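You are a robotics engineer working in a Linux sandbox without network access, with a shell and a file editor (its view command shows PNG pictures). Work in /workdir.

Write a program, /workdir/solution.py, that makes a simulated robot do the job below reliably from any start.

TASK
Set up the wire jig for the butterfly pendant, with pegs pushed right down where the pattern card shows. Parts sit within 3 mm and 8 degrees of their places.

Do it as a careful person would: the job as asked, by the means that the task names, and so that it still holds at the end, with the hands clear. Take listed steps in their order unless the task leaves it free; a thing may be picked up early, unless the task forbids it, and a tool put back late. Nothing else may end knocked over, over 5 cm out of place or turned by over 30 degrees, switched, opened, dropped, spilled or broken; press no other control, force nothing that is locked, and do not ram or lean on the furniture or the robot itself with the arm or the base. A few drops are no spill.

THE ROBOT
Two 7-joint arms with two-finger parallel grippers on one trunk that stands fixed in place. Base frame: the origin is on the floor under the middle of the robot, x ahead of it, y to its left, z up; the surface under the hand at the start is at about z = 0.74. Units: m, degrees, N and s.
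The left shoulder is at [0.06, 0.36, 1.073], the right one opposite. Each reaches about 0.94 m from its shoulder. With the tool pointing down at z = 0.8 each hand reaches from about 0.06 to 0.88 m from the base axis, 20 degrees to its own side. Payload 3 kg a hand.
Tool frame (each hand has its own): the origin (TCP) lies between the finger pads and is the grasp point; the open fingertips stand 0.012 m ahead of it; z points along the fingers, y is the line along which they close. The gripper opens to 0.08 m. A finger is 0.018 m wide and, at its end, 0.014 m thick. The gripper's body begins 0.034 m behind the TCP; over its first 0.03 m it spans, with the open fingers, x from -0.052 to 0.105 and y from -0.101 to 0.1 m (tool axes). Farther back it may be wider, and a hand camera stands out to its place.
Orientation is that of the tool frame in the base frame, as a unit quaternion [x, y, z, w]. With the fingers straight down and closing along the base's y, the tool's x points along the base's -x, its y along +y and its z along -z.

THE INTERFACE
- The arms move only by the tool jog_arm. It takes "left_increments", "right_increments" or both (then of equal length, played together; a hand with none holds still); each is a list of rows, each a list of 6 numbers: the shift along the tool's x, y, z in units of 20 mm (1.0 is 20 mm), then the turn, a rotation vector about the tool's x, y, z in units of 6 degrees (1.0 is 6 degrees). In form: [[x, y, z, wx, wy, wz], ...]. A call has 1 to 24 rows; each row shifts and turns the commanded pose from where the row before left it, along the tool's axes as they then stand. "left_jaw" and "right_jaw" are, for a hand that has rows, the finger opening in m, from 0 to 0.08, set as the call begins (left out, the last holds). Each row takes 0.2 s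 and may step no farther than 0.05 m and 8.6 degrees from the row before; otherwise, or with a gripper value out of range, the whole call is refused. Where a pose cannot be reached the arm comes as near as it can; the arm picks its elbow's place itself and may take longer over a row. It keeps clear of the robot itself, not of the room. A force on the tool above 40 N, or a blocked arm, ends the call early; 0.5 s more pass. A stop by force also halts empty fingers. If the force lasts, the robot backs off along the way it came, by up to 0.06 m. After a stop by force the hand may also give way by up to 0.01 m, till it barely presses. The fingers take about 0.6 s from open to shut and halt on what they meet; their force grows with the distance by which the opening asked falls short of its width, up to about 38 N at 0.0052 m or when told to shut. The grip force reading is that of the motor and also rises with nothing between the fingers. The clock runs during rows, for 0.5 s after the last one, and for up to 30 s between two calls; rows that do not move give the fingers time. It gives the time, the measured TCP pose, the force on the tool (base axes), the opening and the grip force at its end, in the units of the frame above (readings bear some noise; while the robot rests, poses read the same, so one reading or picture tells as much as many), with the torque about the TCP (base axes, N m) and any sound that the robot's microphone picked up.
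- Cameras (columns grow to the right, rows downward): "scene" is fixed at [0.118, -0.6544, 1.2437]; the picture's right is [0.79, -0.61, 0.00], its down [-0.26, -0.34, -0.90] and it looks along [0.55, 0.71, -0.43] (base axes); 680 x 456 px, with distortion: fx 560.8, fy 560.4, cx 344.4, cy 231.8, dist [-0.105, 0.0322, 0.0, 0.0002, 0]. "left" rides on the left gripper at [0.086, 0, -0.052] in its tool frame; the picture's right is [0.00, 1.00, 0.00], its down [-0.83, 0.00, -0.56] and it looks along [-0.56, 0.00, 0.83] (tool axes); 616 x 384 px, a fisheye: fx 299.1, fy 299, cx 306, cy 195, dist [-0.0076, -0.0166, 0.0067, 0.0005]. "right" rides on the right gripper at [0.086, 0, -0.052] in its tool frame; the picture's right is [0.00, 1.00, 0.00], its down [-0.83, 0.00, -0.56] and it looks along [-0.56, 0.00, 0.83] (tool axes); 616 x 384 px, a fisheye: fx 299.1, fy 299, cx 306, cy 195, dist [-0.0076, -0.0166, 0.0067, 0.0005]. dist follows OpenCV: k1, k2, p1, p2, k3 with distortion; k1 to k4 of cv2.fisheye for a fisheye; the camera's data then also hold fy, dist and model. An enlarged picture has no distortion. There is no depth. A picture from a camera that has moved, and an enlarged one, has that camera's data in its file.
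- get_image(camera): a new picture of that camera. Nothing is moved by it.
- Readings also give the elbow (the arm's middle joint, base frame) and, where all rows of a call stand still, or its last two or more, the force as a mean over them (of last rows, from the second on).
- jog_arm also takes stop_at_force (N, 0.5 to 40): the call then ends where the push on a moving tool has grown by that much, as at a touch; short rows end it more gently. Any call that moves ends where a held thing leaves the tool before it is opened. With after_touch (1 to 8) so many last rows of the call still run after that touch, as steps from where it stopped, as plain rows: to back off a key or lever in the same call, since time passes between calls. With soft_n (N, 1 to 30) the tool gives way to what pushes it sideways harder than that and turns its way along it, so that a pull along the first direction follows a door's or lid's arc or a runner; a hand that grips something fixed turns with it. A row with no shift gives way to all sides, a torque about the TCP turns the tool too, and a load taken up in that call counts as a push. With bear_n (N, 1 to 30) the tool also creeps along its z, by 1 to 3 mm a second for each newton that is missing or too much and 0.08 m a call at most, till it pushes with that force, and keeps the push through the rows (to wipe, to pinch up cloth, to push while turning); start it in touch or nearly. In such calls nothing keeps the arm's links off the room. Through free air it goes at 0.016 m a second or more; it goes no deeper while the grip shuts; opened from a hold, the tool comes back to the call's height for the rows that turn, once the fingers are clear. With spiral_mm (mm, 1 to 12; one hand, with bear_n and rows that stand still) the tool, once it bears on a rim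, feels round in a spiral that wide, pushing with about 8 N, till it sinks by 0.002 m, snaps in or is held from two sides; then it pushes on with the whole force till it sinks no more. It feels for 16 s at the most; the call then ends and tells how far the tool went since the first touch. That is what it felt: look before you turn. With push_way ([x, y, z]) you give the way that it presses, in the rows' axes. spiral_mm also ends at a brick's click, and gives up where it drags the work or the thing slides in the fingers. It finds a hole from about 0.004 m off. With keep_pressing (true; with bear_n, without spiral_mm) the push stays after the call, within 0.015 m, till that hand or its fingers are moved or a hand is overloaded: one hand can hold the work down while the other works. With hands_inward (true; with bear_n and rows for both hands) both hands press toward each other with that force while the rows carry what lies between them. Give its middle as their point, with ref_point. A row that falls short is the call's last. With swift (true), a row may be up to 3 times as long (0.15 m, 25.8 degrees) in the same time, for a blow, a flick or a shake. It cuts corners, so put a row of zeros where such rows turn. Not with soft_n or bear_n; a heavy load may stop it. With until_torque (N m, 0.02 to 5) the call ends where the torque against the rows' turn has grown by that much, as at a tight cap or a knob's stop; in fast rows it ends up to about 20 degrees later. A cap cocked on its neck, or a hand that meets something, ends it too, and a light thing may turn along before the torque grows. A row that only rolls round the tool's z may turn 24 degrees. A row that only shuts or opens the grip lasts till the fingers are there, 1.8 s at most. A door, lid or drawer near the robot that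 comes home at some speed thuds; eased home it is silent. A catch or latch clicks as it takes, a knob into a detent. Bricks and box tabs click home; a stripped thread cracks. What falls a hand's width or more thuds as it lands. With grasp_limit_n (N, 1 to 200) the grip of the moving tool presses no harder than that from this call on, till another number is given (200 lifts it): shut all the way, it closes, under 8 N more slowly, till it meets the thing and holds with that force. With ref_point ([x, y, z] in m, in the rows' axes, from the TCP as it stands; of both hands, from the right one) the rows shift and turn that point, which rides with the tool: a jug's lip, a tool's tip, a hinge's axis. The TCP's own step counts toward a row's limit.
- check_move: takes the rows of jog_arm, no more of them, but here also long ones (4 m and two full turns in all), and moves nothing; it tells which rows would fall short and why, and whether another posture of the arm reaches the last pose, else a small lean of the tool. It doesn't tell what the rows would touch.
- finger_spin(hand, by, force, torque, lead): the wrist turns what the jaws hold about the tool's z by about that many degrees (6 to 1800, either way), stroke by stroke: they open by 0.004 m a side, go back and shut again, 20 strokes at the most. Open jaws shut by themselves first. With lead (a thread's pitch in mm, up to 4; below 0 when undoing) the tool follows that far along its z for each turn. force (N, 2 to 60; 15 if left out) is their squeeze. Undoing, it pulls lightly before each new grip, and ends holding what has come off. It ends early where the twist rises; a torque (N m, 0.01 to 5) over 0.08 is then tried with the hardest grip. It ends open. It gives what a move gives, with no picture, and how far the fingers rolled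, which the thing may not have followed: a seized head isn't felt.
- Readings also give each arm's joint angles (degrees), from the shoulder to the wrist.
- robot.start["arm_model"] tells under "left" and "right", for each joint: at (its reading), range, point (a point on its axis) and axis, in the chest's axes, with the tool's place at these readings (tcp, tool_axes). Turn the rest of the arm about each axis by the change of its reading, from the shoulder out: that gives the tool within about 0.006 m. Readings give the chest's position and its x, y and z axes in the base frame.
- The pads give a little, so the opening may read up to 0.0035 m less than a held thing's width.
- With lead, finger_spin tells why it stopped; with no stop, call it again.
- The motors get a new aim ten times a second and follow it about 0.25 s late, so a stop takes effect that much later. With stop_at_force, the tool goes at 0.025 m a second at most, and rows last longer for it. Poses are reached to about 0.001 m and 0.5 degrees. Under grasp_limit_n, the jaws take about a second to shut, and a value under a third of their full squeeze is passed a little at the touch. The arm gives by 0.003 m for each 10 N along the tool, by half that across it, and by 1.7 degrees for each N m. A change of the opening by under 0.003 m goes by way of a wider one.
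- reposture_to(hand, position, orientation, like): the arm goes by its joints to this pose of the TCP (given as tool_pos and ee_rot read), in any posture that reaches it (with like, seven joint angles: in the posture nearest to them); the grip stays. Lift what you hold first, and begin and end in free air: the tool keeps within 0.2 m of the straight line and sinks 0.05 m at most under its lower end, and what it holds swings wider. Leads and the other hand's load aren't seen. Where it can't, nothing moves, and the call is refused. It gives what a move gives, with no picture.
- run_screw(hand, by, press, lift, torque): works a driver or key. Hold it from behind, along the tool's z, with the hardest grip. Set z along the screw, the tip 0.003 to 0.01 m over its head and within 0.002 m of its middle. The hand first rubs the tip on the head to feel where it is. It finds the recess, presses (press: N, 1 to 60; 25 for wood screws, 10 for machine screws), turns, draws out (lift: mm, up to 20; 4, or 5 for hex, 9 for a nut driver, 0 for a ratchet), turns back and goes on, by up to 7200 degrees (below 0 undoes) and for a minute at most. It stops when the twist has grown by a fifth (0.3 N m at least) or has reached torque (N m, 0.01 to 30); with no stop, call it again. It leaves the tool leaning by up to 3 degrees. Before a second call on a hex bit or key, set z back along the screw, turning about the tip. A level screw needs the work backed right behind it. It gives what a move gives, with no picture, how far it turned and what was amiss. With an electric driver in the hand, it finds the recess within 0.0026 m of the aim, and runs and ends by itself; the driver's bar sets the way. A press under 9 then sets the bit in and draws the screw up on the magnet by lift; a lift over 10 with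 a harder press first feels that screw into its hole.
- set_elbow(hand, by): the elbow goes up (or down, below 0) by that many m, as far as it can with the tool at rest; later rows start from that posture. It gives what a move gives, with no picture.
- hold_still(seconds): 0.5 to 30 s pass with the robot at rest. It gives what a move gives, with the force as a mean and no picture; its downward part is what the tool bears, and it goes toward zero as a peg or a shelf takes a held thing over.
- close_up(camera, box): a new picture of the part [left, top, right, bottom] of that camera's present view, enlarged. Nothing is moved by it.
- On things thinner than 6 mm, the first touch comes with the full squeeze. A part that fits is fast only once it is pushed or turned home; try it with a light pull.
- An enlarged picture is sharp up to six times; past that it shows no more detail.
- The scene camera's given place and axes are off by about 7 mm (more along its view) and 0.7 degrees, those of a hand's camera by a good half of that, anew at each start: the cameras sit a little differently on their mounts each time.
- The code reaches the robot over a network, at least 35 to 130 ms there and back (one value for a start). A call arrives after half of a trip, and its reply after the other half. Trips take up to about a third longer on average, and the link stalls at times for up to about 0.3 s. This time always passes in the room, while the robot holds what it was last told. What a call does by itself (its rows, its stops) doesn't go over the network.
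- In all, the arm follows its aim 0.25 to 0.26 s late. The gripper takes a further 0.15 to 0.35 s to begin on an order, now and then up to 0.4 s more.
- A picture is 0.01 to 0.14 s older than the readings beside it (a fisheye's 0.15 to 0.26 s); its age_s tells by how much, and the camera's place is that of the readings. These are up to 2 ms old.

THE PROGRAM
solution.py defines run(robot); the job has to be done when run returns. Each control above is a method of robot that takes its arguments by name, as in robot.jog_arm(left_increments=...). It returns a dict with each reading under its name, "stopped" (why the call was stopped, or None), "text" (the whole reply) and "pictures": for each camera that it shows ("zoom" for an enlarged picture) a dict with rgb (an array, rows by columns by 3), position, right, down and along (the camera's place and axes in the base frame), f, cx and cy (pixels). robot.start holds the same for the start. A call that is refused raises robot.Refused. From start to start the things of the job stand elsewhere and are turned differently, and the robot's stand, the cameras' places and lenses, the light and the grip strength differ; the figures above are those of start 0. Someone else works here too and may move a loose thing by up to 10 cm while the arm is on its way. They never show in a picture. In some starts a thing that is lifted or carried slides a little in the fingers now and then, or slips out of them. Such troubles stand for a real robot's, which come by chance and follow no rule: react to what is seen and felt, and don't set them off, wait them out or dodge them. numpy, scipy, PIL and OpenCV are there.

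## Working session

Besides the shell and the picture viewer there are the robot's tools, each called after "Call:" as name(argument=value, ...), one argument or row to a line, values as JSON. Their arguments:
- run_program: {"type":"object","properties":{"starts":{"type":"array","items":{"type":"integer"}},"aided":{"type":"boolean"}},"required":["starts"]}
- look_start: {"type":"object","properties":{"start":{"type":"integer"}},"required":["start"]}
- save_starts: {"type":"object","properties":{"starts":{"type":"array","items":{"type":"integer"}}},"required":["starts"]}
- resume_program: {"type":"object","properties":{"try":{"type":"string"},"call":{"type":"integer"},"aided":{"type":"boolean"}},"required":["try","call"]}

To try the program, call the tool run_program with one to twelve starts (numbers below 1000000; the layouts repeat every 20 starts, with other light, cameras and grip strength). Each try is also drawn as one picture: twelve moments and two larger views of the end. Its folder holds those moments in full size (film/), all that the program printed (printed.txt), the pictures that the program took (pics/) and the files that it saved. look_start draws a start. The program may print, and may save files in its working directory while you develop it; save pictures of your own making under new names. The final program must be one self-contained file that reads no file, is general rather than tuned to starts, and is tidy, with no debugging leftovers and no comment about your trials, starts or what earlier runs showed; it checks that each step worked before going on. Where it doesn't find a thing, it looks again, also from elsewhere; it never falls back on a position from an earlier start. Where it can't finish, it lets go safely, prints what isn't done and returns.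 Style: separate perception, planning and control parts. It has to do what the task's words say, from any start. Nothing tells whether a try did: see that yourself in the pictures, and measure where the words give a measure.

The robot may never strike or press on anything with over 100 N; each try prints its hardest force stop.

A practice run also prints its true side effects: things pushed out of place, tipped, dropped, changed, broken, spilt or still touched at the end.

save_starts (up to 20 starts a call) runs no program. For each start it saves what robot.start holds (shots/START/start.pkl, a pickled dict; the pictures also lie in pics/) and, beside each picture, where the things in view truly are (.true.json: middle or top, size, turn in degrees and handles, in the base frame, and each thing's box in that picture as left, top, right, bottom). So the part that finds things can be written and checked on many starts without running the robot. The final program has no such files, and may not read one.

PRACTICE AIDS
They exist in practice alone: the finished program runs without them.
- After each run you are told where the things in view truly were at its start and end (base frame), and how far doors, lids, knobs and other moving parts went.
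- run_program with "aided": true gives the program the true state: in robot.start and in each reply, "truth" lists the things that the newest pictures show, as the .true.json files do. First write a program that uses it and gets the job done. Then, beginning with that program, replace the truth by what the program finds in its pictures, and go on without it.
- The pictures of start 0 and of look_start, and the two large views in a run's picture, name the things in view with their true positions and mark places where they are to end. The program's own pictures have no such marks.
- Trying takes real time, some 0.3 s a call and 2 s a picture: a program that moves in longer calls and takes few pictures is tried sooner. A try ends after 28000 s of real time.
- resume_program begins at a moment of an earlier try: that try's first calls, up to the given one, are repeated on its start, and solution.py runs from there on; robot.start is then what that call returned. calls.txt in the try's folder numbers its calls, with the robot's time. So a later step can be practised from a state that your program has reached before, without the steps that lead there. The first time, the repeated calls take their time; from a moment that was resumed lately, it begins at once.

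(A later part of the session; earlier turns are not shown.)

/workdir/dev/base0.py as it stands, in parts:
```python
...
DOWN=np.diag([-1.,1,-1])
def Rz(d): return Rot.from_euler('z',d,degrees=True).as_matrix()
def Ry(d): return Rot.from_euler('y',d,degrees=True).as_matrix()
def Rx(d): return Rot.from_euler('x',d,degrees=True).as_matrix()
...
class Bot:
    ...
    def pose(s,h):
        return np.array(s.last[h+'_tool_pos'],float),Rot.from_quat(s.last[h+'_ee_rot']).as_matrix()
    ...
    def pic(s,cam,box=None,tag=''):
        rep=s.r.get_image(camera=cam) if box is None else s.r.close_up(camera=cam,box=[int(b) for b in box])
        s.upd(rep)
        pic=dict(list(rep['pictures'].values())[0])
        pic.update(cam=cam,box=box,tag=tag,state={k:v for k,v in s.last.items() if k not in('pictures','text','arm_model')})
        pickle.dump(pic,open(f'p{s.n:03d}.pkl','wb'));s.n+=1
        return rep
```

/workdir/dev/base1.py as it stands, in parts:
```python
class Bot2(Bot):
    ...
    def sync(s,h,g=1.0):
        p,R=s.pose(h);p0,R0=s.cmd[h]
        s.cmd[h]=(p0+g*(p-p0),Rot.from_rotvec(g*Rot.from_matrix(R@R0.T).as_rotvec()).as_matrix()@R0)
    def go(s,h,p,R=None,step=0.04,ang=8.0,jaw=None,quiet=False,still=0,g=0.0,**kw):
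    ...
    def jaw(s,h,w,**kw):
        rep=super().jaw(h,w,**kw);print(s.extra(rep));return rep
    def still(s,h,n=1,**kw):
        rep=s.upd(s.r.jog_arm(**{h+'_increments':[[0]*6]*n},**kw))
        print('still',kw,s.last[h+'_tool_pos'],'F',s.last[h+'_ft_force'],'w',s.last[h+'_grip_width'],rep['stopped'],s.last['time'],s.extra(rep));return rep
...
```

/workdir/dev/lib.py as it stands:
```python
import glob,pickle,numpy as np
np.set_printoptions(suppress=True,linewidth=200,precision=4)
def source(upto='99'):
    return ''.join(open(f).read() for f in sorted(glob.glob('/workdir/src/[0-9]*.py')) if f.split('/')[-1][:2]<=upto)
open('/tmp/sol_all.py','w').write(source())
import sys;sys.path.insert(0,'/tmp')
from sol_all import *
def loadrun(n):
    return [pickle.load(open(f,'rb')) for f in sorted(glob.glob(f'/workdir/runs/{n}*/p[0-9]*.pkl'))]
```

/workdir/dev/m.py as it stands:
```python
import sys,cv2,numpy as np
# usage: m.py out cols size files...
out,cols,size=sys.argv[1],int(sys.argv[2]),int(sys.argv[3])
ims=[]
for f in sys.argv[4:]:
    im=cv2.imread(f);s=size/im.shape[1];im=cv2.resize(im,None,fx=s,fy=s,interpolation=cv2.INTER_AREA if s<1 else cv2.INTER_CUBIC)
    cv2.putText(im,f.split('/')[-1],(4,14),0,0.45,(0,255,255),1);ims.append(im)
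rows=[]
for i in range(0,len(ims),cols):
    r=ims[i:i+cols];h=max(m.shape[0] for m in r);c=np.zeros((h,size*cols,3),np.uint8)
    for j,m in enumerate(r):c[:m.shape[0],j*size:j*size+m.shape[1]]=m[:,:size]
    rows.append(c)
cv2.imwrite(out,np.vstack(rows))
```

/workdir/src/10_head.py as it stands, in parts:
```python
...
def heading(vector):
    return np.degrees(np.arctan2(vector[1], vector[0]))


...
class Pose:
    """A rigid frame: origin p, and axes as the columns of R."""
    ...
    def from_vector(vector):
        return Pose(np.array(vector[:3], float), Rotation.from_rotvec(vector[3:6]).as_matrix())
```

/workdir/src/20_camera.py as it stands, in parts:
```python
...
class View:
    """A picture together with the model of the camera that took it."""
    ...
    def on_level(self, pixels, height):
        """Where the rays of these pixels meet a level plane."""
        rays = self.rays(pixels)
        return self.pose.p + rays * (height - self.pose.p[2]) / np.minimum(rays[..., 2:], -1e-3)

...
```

View /workdir/dev/v1.png

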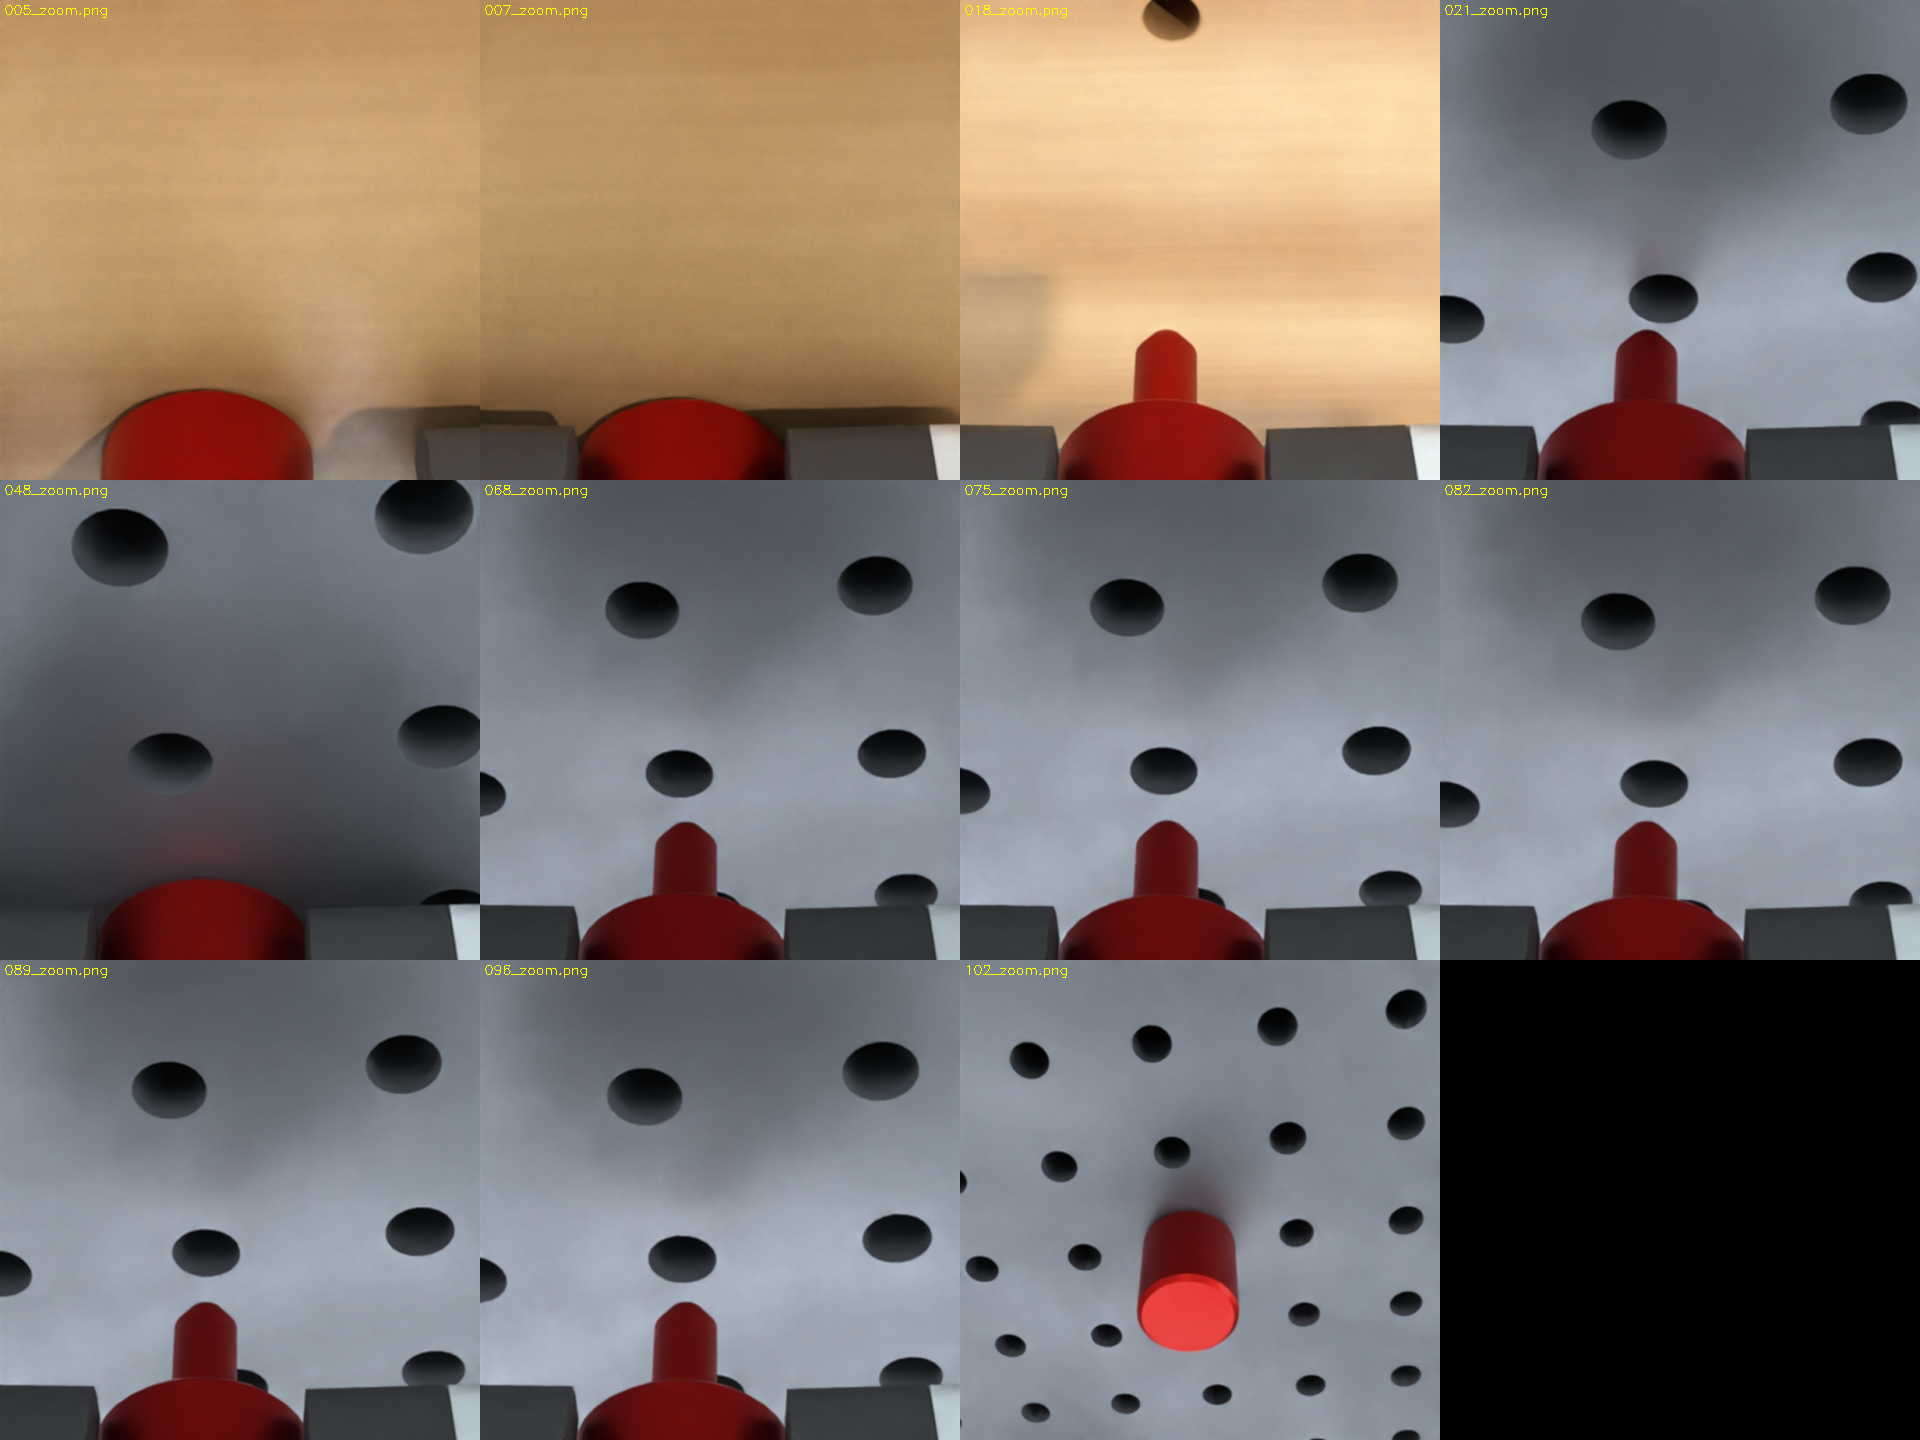

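```bash
cd /workdir; cat dev/base0.py dev/base1.py > solution.py; cat >> solution.py <<'E'
def run(robot):
    b=Bot2(robot);h='right'
    b.go('left',[0.45,0.3,1.0],DOWN,g=.3)
    b.go(h,[0.55,-0.179,0.85],DOWN,jaw=0.08,g=.3,still=3)
    b.pic(h,[256,50,356,150])
    b.go(h,[0.45,-0.2,1.0],DOWN,jaw=0.005,g=.3)
    M=np.array([0.45,0,0.98])
    # giver: z toward +y and down, head toward +x (up)
    RA=Rx(52.5)@Rz(-90)@DOWN
    a=-RA[:,0]  # head->pin
    RB=Rx(-52.5)@Rz(-90)@DOWN
    print(RA,RB,RB.T@a)
    pA=M-RA@np.array([0.0105,0,0.007])
    pB=M-a*0.0165
    b.go('right',pA,RA,g=.3)
    b.go('left',pB-a*.08,RB,g=.3,jaw=0.03)
    for d in(.05,.03,.02,.01,.005,0,-.002):
        b.go('left',pB-a*d,RB,step=.01,still=2)
        print(b.last['right_tool_pos'],pA)
    b.pic('left');b.pic('right');b.pic('scene')
    b.jaw('left',0.013)
    b.go('left',pB-a*.08,RB,g=.3,jaw=0.03)
    RA2=RA@Rz(90)
    b.go('right',pA+[0,-.1,0],RA@Rz(-90));RA=RA@Rz(180)
    pA=M-RA@np.array([-0.0105,0,0.007])
    b.go('right',pA+[0,-.1,0],RA,g=.3)
    b.go('right',pA,RA,g=.3)
    for d in(.03,.01,0):
        b.go('left',pB-a*d,RB,step=.01,still=2)
    b.pic('left');b.pic('right');b.pic('scene')
E
```

```text
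(no output)
```

Call:
run_program(
  starts=[11],
  aided=true,
)

```text
start 11: the program ran to its end; ended at 36 s after 27 calls; force stops 0; side effects: none; picture: runs/006_start11/film.png
truly, at the start (base frame, m): wire jig plate middle [0.555, 0.08, 0.748], turned -172.0 degrees; blue jig peg middle [0.651, 0.474, 0.755], turned -113.0 degrees; gold jig peg middle [0.556, 0.307, 0.755], turned -174.0 degrees; red jig peg middle [0.66, 0.292, 0.761], turned 91.0 degrees; black jig peg middle [0.786, 0.369, 0.746], turned 58.0 degrees; black jig peg middle [0.753, 0.106, 0.746], turned -76.0 degrees; black jig peg middle [0.507, -0.179, 0.746], turned -150.0 degrees; red jig peg middle [0.635, -0.068, 0.755], turned -168.0 degrees; blue jig peg middle [0.67, -0.19, 0.761], turned 90.0 degrees; red jig peg middle [0.67, -0.238, 0.761], turned 90.0 degrees; black jig peg middle [0.773, -0.148, 0.746], turned 85.0 degrees; gold jig peg middle [0.746, -0.287, 0.755], turned 129.0 degrees; green jig peg middle [0.622, -0.142, 0.761], turned 90.0 degrees; dark peg block middle [0.67, -0.19, 0.749], turned -90.0 degrees; green jig peg middle [0.613, 0.243, 0.761], turned 91.0 degrees; green jig peg middle [0.661, 0.244, 0.761], turned 91.0 degrees
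truly, at the end (base frame, m): wire jig plate middle [0.555, 0.08, 0.748], turned -172.0 degrees; blue jig peg middle [0.651, 0.474, 0.755], turned -113.0 degrees; gold jig peg middle [0.556, 0.307, 0.755], turned -174.0 degrees; red jig peg middle [0.66, 0.292, 0.761], turned 91.0 degrees; black jig peg middle [0.786, 0.369, 0.746], turned 58.0 degrees; black jig peg middle [0.753, 0.106, 0.746], turned -76.0 degrees; black jig peg middle [0.507, -0.179, 0.746], turned -150.0 degrees; red jig peg middle [0.635, -0.068, 0.755], turned -168.0 degrees; blue jig peg middle [0.67, -0.19, 0.761], turned 90.0 degrees; red jig peg middle [0.67, -0.238, 0.761], turned 90.0 degrees; black jig peg middle [0.773, -0.148, 0.746], turned 85.0 degrees; gold jig peg middle [0.746, -0.287, 0.755], turned 129.0 degrees; green jig peg middle [0.622, -0.142, 0.761], turned 90.0 degrees; dark peg block middle [0.67, -0.19, 0.749], turned -90.0 degrees; green jig peg middle [0.613, 0.243, 0.761], turned 91.0 degrees; green jig peg middle [0.661, 0.244, 0.761], turned 91.0 degrees
.0043 t 5.3 
[[-0.          1.          0.        ]
 [ 0.60876143  0.          0.79335334]
 [ 0.79335334  0.         -0.60876143]] [[-0.          1.          0.        ]
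 [ 0.60876143  0.         -0.79335334]
 [-0.79335334 -0.         -0.60876143]] [0.25881905 0.         0.96592583]
go right [ 0.45   -0.0119  0.9759] err [ 0.8 -0.7  0.3] [ 0.1  0.3 -0.2] F [0.4, 0.5, -0.3] w 0.0043 t 8.6 
go left [0.45   0.0587 1.0566] err [ 0.7 -0.9 -1. ] [-0.1 -0.2 -0.1] F [-0.1, 0.0, -0.4] w 0.0302 t 11.8 
go left [0.45   0.0405 1.0328] err [0.5 0.2 0.5] [-0.1 -0.2  0.1] F [-0.6, 0.1, 0.0] w 0.0302 t 13.4 
[0.4507, -0.0127, 0.976] [ 0.45       -0.01194547  0.97593112]
go left [0.45   0.0283 1.0169] err [ 0.1  0.6 -0.4] [-0.1 -0.2  0.1] F [0.5, -0.3, -0.1] w 0.0302 t 15.0 
[0.4507, -0.0127, 0.976] [ 0.45       -0.01194547  0.97593112]
go left [0.45   0.0222 1.009 ] err [-0.2  0.5 -0.8] [-0.1 -0.2  0.1] F [-0.5, -0.1, 0.3] w 0.0302 t 16.4 
[0.4507, -0.0127, 0.976] [ 0.45       -0.01194547  0.97593112]
go left [0.45   0.0161 1.001 ] err [ 0.1 -0.4 -0.4] [-0.1 -0.2  0.1] F [-0.1, 0.4, -0.7] w 0.0302 t 17.6 
[0.4507, -0.0127, 0.976] [ 0.45       -0.01194547  0.97593112]
go left [0.45   0.0131 0.9971] err [ 0.2  0.2 -0.7] [-0.1 -0.2  0.1] F [-0.5, 0.0, 0.0] w 0.0302 t 18.8 
[0.4507, -0.0126, 0.976] [ 0.45       -0.01194547  0.97593112]
go left [0.45   0.01   0.9931] err [ 0.4  0.8 -0.6] [-0.1 -0.2  0.1] F [-0.9, -0.6, 0.8] w 0.0302 t 20.0 
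[0.4507, -0.0126, 0.976] [ 0.45       -0.01194547  0.97593112]
go left [0.45   0.0088 0.9915] err [-0.2  0.6 -0. ] [-0.1 -0.2  0.1] F [0.2, -0.6, -0.3] w 0.0302 t 21.2 
[0.4507, -0.0127, 0.976] [ 0.45       -0.01194547  0.97593112]
jaw left 0.013 0.013 0.0 F [0.0, -0.2, -0.3] [0.4498, 0.0094, 0.9915] None t 22.7

go left [0.45   0.0587 1.0566] err [-0.5 -0.1 -1.2] [-0.1 -0.1  0.1] F [0.3, -0.5, -0.1] w 0.0299 t 23.9 
go right [ 0.45   -0.1119  0.9759] err [0.3 0.  0.1] [ 0.2 -0.3  0. ] F [1.6, 0.3, -0.5] w 0.0043 t 26.9 
go right [ 0.45   -0.1119  0.9759] err [-0.2 -0.3 -0.1] [ 0.1 -0.3 -0.1] F [-1.1, 0.8, 0.1] w 0.0043 t 29.9 
go right [ 0.45   -0.0119  0.9759] err [ 0.1 -0.7 -2.8] [-0.1  0.  -0.1] F [0.3, -0.3, -0.3] w 0.0043 t 31.1 
go left [0.45   0.0283 1.0169] err [-0.7 -0.2 -0.2] [-0.1 -0.2  0.1] F [0.5, 1.1, -1.2] w 0.0299 t 33.1 
go left [0.45   0.0161 1.001 ] err [0.9 0.9 0.5] [-0.1 -0.2  0.1] F [0.0, 1.1, 0.1] w 0.0299 t 34.7 
go left [0.45   0.01   0.9931] err [-0.2  1.4  0.7] [-0.1 -0.2  0.1] F [0.2, 0.4, 0.7] w 0.0299 t 36.1
```

```bash
cd /workdir; cd runs/006*/pics;  python3 ../../../dev/m.py /workdir/dev/v1.png 3 616 $(ls *.png | tail -6) $(ls *zoom.png)
```

```text
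(no output)
```

View /workdir/dev/v1.png

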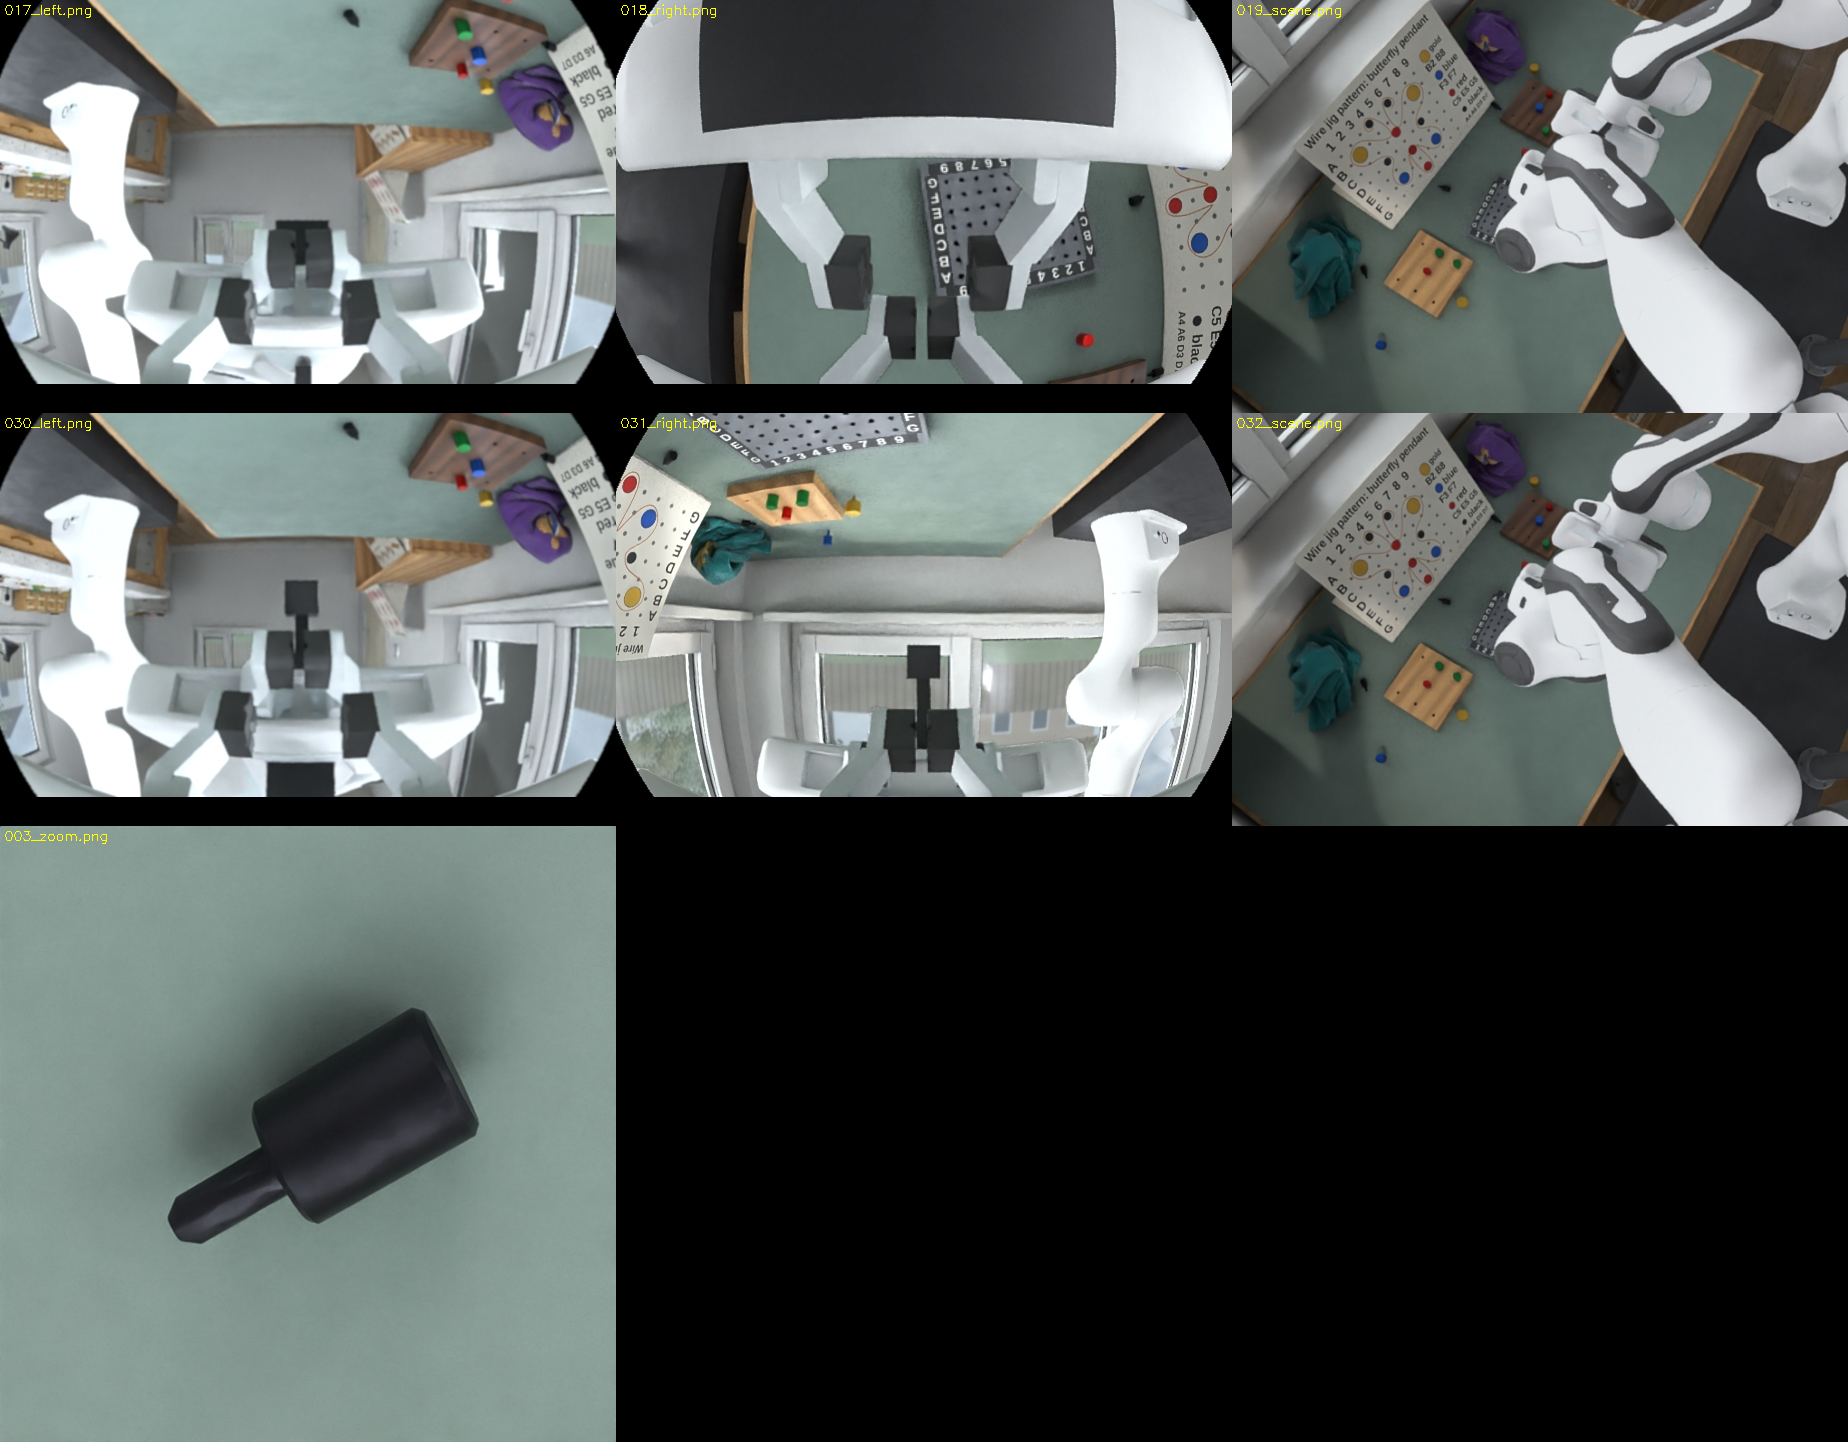

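```bash
cd /workdir/dev; python3 - <<'E'
from lib import *
p=loadrun('006')[0]
v=View(p,Pose.from_vector(np.r_[np.array([-0.15,-3.85,0.86])*1e-3,np.radians([-0.14,-0.14,-0.52])]))
q=v.on_level(np.array([[176,404],[447,244],[287,338],[312,397],[255,282],[232,325],[254,378]]),0.7465);print(q,np.linalg.norm(q[0]-q[1]),heading(q[0]-q[1]),np.linalg.norm(q[3]-q[4]),np.linalg.norm(q[4]-q[5]))
E
cd ..; cat dev/base0.py dev/base1.py > solution.py; cat >> solution.py <<'E'
def run(robot):
    b=Bot2(robot);h='right'
    pc=np.array([0.55517,0.07957,0.756]);PR=Rz(-172.2)
    hole=lambda c,r: pc+PR@np.array([(c-4)*.018,(3-r)*.018,0])
    b.go('left',[0.45,0.3,1.0],DOWN,g=.3)
    a=Rz(-60)@np.array([1,0,0.]);S=np.array([0.507,-0.179,0.7465])+a*.003
    R=Rz(-60)@DOWN
    p=S-R@np.array([0.0105,0,0.007])
    b.go(h,p+Z*.06,R,jaw=0.016,g=.3)
    b.go(h,p+Z*.015,step=.015)
    b.pic(h,[256,190,356,290])
    b.go(h,p,step=.005)
    b.pic(h,[256,210,356,310])
    b.jaw(h,0)
    b.pic(h,[256,210,356,310])
    b.go(h,p+Z*.06,step=.015)
    b.pic(h,[256,210,356,310])
    b.go(h,[0.45,-0.2,0.95],g=.3)
    M=np.array([0.45,0,0.98])
    RA=Rx(52.5)@Rz(-90)@DOWN
    a=-RA[:,0]
    RB=Rx(-52.5)@Rz(-90)@DOWN
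    pA=M-RA@np.array([0.0105,0,0.007])
    pB=M-a*0.012-RB[:,2]*0.004
    b.go('right',pA,RA,g=.3)
    b.go('left',pB-a*.08,RB,g=.3,jaw=0.03)
    b.go('left',pB-a*.02,RB,still=2)
    b.pic(h,[256,210,356,310]);b.pic('left',[246,180,366,300])
    b.go('left',pB,RB,step=.01,still=2)
    b.jaw('left',0)
    b.pic(h,[256,210,356,310]);b.pic('left',[256,210,356,310])
    b.jaw('right',0.02)
    b.go('right',pA-RA[:,2]*.05)
    b.go('right',[0.45,-0.3,1.0],DOWN,g=.3)
    b.pic('left',[256,210,356,310])
    R=Rz(-30)@Ry(-15)@DOWN
    H=hole(3,0)+Z*0.024-R[:,2]*.004
    h='left'
    b.go(h,H+Z*.1,R,g=.3);b.go(h,H+Z*.02,R,g=.3);b.go(h,H+Z*.004,step=.01,still=2)
    b.pic(h,[256,210,356,310])
    for z in range(2,-18,-2):
        b.go(h,H+Z*z*1e-3,still=3)
        if abs(b.last['left_ft_force'][2])>5:break
    b.still(h,3,bear_n=10,spiral_mm=4);b.sync(h)
    print('rel',(b.pose(h)[0]-H)*1e3)
    b.jaw(h,0.022)
    b.go(h,H+Z*.04,step=.01)
    b.pic(h,[226,50,386,210])
    # fingertip length
    b.go(h,[0.42,0.2,0.8],DOWN,jaw=0.0,g=.3)
    b.go(h,[0.42,0.2,0.76],DOWN,step=.01)
    for z in range(756,745,-1):
        b.go(h,[0.42,0.2,z*1e-3],still=3)
        if abs(b.last['left_ft_force'][2])>8:break
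    b.go(h,[0.42,0.2,0.85])
E
```

```text
[[ 0.5149 -0.1932  0.7465]
 [ 0.4998 -0.1678  0.7465]
 [ 0.5085 -0.1824  0.7465]
 [ 0.5141 -0.18    0.7465]
 [ 0.5033 -0.1854  0.7465]
 [ 0.5073 -0.1876  0.7465]
 [ 0.5123 -0.1856  0.7465]] 0.029543235827940273 -59.23868594605427 0.012016383545176436 0.004534337729101409
```

Call:
run_program(
  starts=[11],
  aided=true,
)

```text
start 11: the program ran to its end; ended at 68 s after 52 calls; force stops 1, the hardest at 40 N; side effects: none; picture: runs/007_start11/film.png
truly, at the start (base frame, m): wire jig plate middle [0.555, 0.08, 0.748], turned -172.0 degrees; blue jig peg middle [0.651, 0.474, 0.755], turned -113.0 degrees; gold jig peg middle [0.556, 0.307, 0.755], turned -174.0 degrees; red jig peg middle [0.66, 0.292, 0.761], turned 91.0 degrees; black jig peg middle [0.786, 0.369, 0.746], turned 58.0 degrees; black jig peg middle [0.753, 0.106, 0.746], turned -76.0 degrees; black jig peg middle [0.507, -0.179, 0.746], turned -150.0 degrees; red jig peg middle [0.635, -0.068, 0.755], turned -168.0 degrees; blue jig peg middle [0.67, -0.19, 0.761], turned 90.0 degrees; red jig peg middle [0.67, -0.238, 0.761], turned 90.0 degrees; black jig peg middle [0.773, -0.148, 0.746], turned 85.0 degrees; gold jig peg middle [0.746, -0.287, 0.755], turned 129.0 degrees; green jig peg middle [0.622, -0.142, 0.761], turned 90.0 degrees; dark peg block middle [0.67, -0.19, 0.749], turned -90.0 degrees; green jig peg middle [0.613, 0.243, 0.761], turned 91.0 degrees; green jig peg middle [0.661, 0.244, 0.761], turned 91.0 degrees
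truly, at the end (base frame, m): wire jig plate middle [0.555, 0.08, 0.748], turned -172.0 degrees; blue jig peg middle [0.651, 0.474, 0.755], turned -113.0 degrees; gold jig peg middle [0.556, 0.307, 0.755], turned -174.0 degrees; red jig peg middle [0.66, 0.292, 0.761], turned 91.0 degrees; black jig peg middle [0.786, 0.369, 0.746], turned 58.0 degrees; black jig peg middle [0.753, 0.106, 0.746], turned -76.0 degrees; black jig peg middle [0.58, 0.029, 0.759], turned -121.0 degrees; red jig peg middle [0.635, -0.068, 0.755], turned -168.0 degrees; blue jig peg middle [0.67, -0.19, 0.761], turned 90.0 degrees; red jig peg middle [0.67, -0.238, 0.761], turned 90.0 degrees; black jig peg middle [0.773, -0.148, 0.746], turned 85.0 degrees; gold jig peg middle [0.746, -0.287, 0.755], turned 129.0 degrees; green jig peg middle [0.613, 0.243, 0.761], turned 91.0 degrees; green jig peg middle [0.661, 0.244, 0.761], turned 91.0 degrees; pale peg block middle [0.66, 0.292, 0.749], turned -89.0 degrees; green jig peg middle [0.622, -0.142, 0.761], turned 90.0 degrees
0.5794 0.029  0.7719] err [-0.4  0.5  2. ] [ 0.2 -0.1  0.2] F [-0.2, 0.0, 0.1] w 0.0115 t 43.3 
go left [0.5794 0.029  0.7699] err [-0.4  0.5  1.3] [ 0.2 -0.1  0.2] F [0.4, -0.3, -0.5] w 0.0115 t 44.7 
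go left [0.5794 0.029  0.7679] err [-0.7  0.4  2.3] [ 0.2 -0.1  0.2] F [1.7, 1.9, 3.1] w 0.0115 t 46.1 
still {'bear_n': 10, 'spiral_mm': 4} [0.5788, 0.0297, 0.7702] F [-0.1, -0.3, -0.5] w 0.0115 stopped in row 3 (left hand): the force on the tool passed its limit at 40 N (the readings are from after the stop); the commanded pose is now the measured one 50.2 ['the left tool went since the first touch: [0.0001, 0.0003, 0.0]', 'stops so far: 1, the hardest at 40 N', 'stopped in row 3 (left hand): the force on the tool passed its limit at 40 N (the readings are from after the stop); the commanded pose is now the measured one']
rel [ -0.63552657   0.66986499 -13.66370331]
jaw left 0.022 0.022 0.1 F [0.1, -0.3, 0.7] [0.5799, 0.0304, 0.7701] None t 51.4
['stops so far: 1, the hardest at 40 N']
go left [0.5794 0.029  0.8239] err [-0.2  0.7  0.6] [0. 0. 0.] F [0.5, 0.1, 0.6] w 0.022 t 53.2 ['stops so far: 1, the hardest at 40 N']
go left [0.42 0.2  0.8 ] err [-1.5 -1.4  0.5] [-0.2 -0.3  0. ] F [-0.4, -0.3, -0.6] w 0.0 t 55.1 ['stops so far: 1, the hardest at 40 N']
go left [0.42 0.2  0.76] err [1.  0.3 0.4] [ 0.  -0.1 -0.1] F [-0.9, 0.7, 0.0] w 0.0 t 56.7 ['stops so far: 1, the hardest at 40 N']
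go left [0.42  0.2   0.756] err [1.3 0.3 0.1] [ 0.  -0.1 -0.1] F [0.4, 0.1, -1.1] w 0.0 t 58.1 ['stops so far: 1, the hardest at 40 N']
go left [0.42  0.2   0.755] err [ 0.2 -0.3  0.1] [ 0.  -0.1 -0.1] F [0.0, -0.3, 0.2] w 0.0 t 59.5 ['stops so far: 1, the hardest at 40 N']
go left [0.42  0.2   0.754] err [1.1 0.3 0.1] [ 0.  -0.1 -0.1] F [-0.2, -0.4, -0.4] w 0.0 t 60.8 ['stops so far: 1, the hardest at 40 N']
go left [0.42  0.2   0.753] err [1.1 0.3 0. ] [ 0.  -0.1 -0.1] F [0.4, -0.1, 0.1] w 0.0 t 62.2 ['stops so far: 1, the hardest at 40 N']
go left [0.42  0.2   0.752] err [1.  0.4 0.3] [ 0.  -0.1 -0.1] F [-0.3, -0.8, 0.6] w 0.0 t 63.7 ['stops so far: 1, the hardest at 40 N']
go left [0.42  0.2   0.751] err [0.9 0.4 1.3] [ 0.  -0.2 -0.1] F [1.8, 1.0, 6.1] w 0.0 t 65.1 ['stops so far: 1, the hardest at 40 N']
go left [0.42 0.2  0.75] err [0.9 0.4 2.3] [ 0.  -0.1 -0.1] F [0.6, 1.3, 9.2] w 0.0 t 66.5 ['stops so far: 1, the hardest at 40 N']
go left [0.42 0.2  0.85] err [ 1.3  0.  -0.6] [-0.1 -0.1 -0.2] F [-0.1, -0.2, -0.6] w 0.0 t 67.7 ['stops so far: 1, the hardest at 40 N']
```

```bash
cd /workdir; head -12 runs/007*/printed.txt; cd runs/007*/pics;  python3 ../../../dev/m.py /workdir/dev/v1.png 4 450 $(ls *zoom.png)
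```

```text
go left [0.45 0.3  1.  ] err [-1.5 -1.1  0.2] [-0.1  0.   0. ] F [0.3, 0.2, -0.3] w 0.08 t 1.2 
go right [ 0.5137 -0.1907  0.8135] err [-0.6 -1.1  1.7] [-0.1  0.1 -0.2] F [0.2, -1.0, 0.0] w 0.0158 t 3.4 
go right [ 0.5137 -0.1907  0.7685] err [-1.4  0.1 -0.3] [-0.1  0.   0. ] F [0.1, -0.8, -0.2] w 0.0158 t 4.8 
go right [ 0.5137 -0.1907  0.7535] err [-0.1 -0.6 -0.8] [-0.1  0.   0. ] F [-0.6, -0.8, 0.4] w 0.0158 t 6.3 
jaw right 0 0.0038 22.3 F [0.7, 0.0, 0.8] [0.5135, -0.1912, 0.7528] None t 7.6

go right [ 0.5137 -0.1907  0.8135] err [-0.6  0.8  0.3] [-0.   0.1  0. ] F [-0.1, 0.6, -0.8] w 0.0038 t 9.3 
go right [ 0.45 -0.2   0.95] err [ 0.3 -0.9 -1.2] [-0.1  0.   0. ] F [0.8, 0.3, 0.5] w 0.0038 t 11.0 
go right [ 0.45   -0.0119  0.9759] err [ 1.1  0.4 -0.2] [ 0.1 -0.1 -0.1] F [-0.3, -0.7, -0.1] w 0.0038 t 13.4 
go left [0.45   0.0592 1.0554] err [0.8 0.7 1.1] [-0.3 -0.2  0.2] F [0.0, 0.7, 0.2] w 0.03 t 16.6 
go left [0.45   0.0227 1.0078] err [-1.1  0.4 -1.7] [0.1 0.1 0.2] F [0.1, -0.6, -0.4] w 0.03 t 18.0 
go left [0.45   0.0105 0.992 ] err [ 0.  -0.4 -1.3] [0.1 0.1 0.2] F [-0.2, -0.2, 0.4] w 0.03 t 20.1 
```

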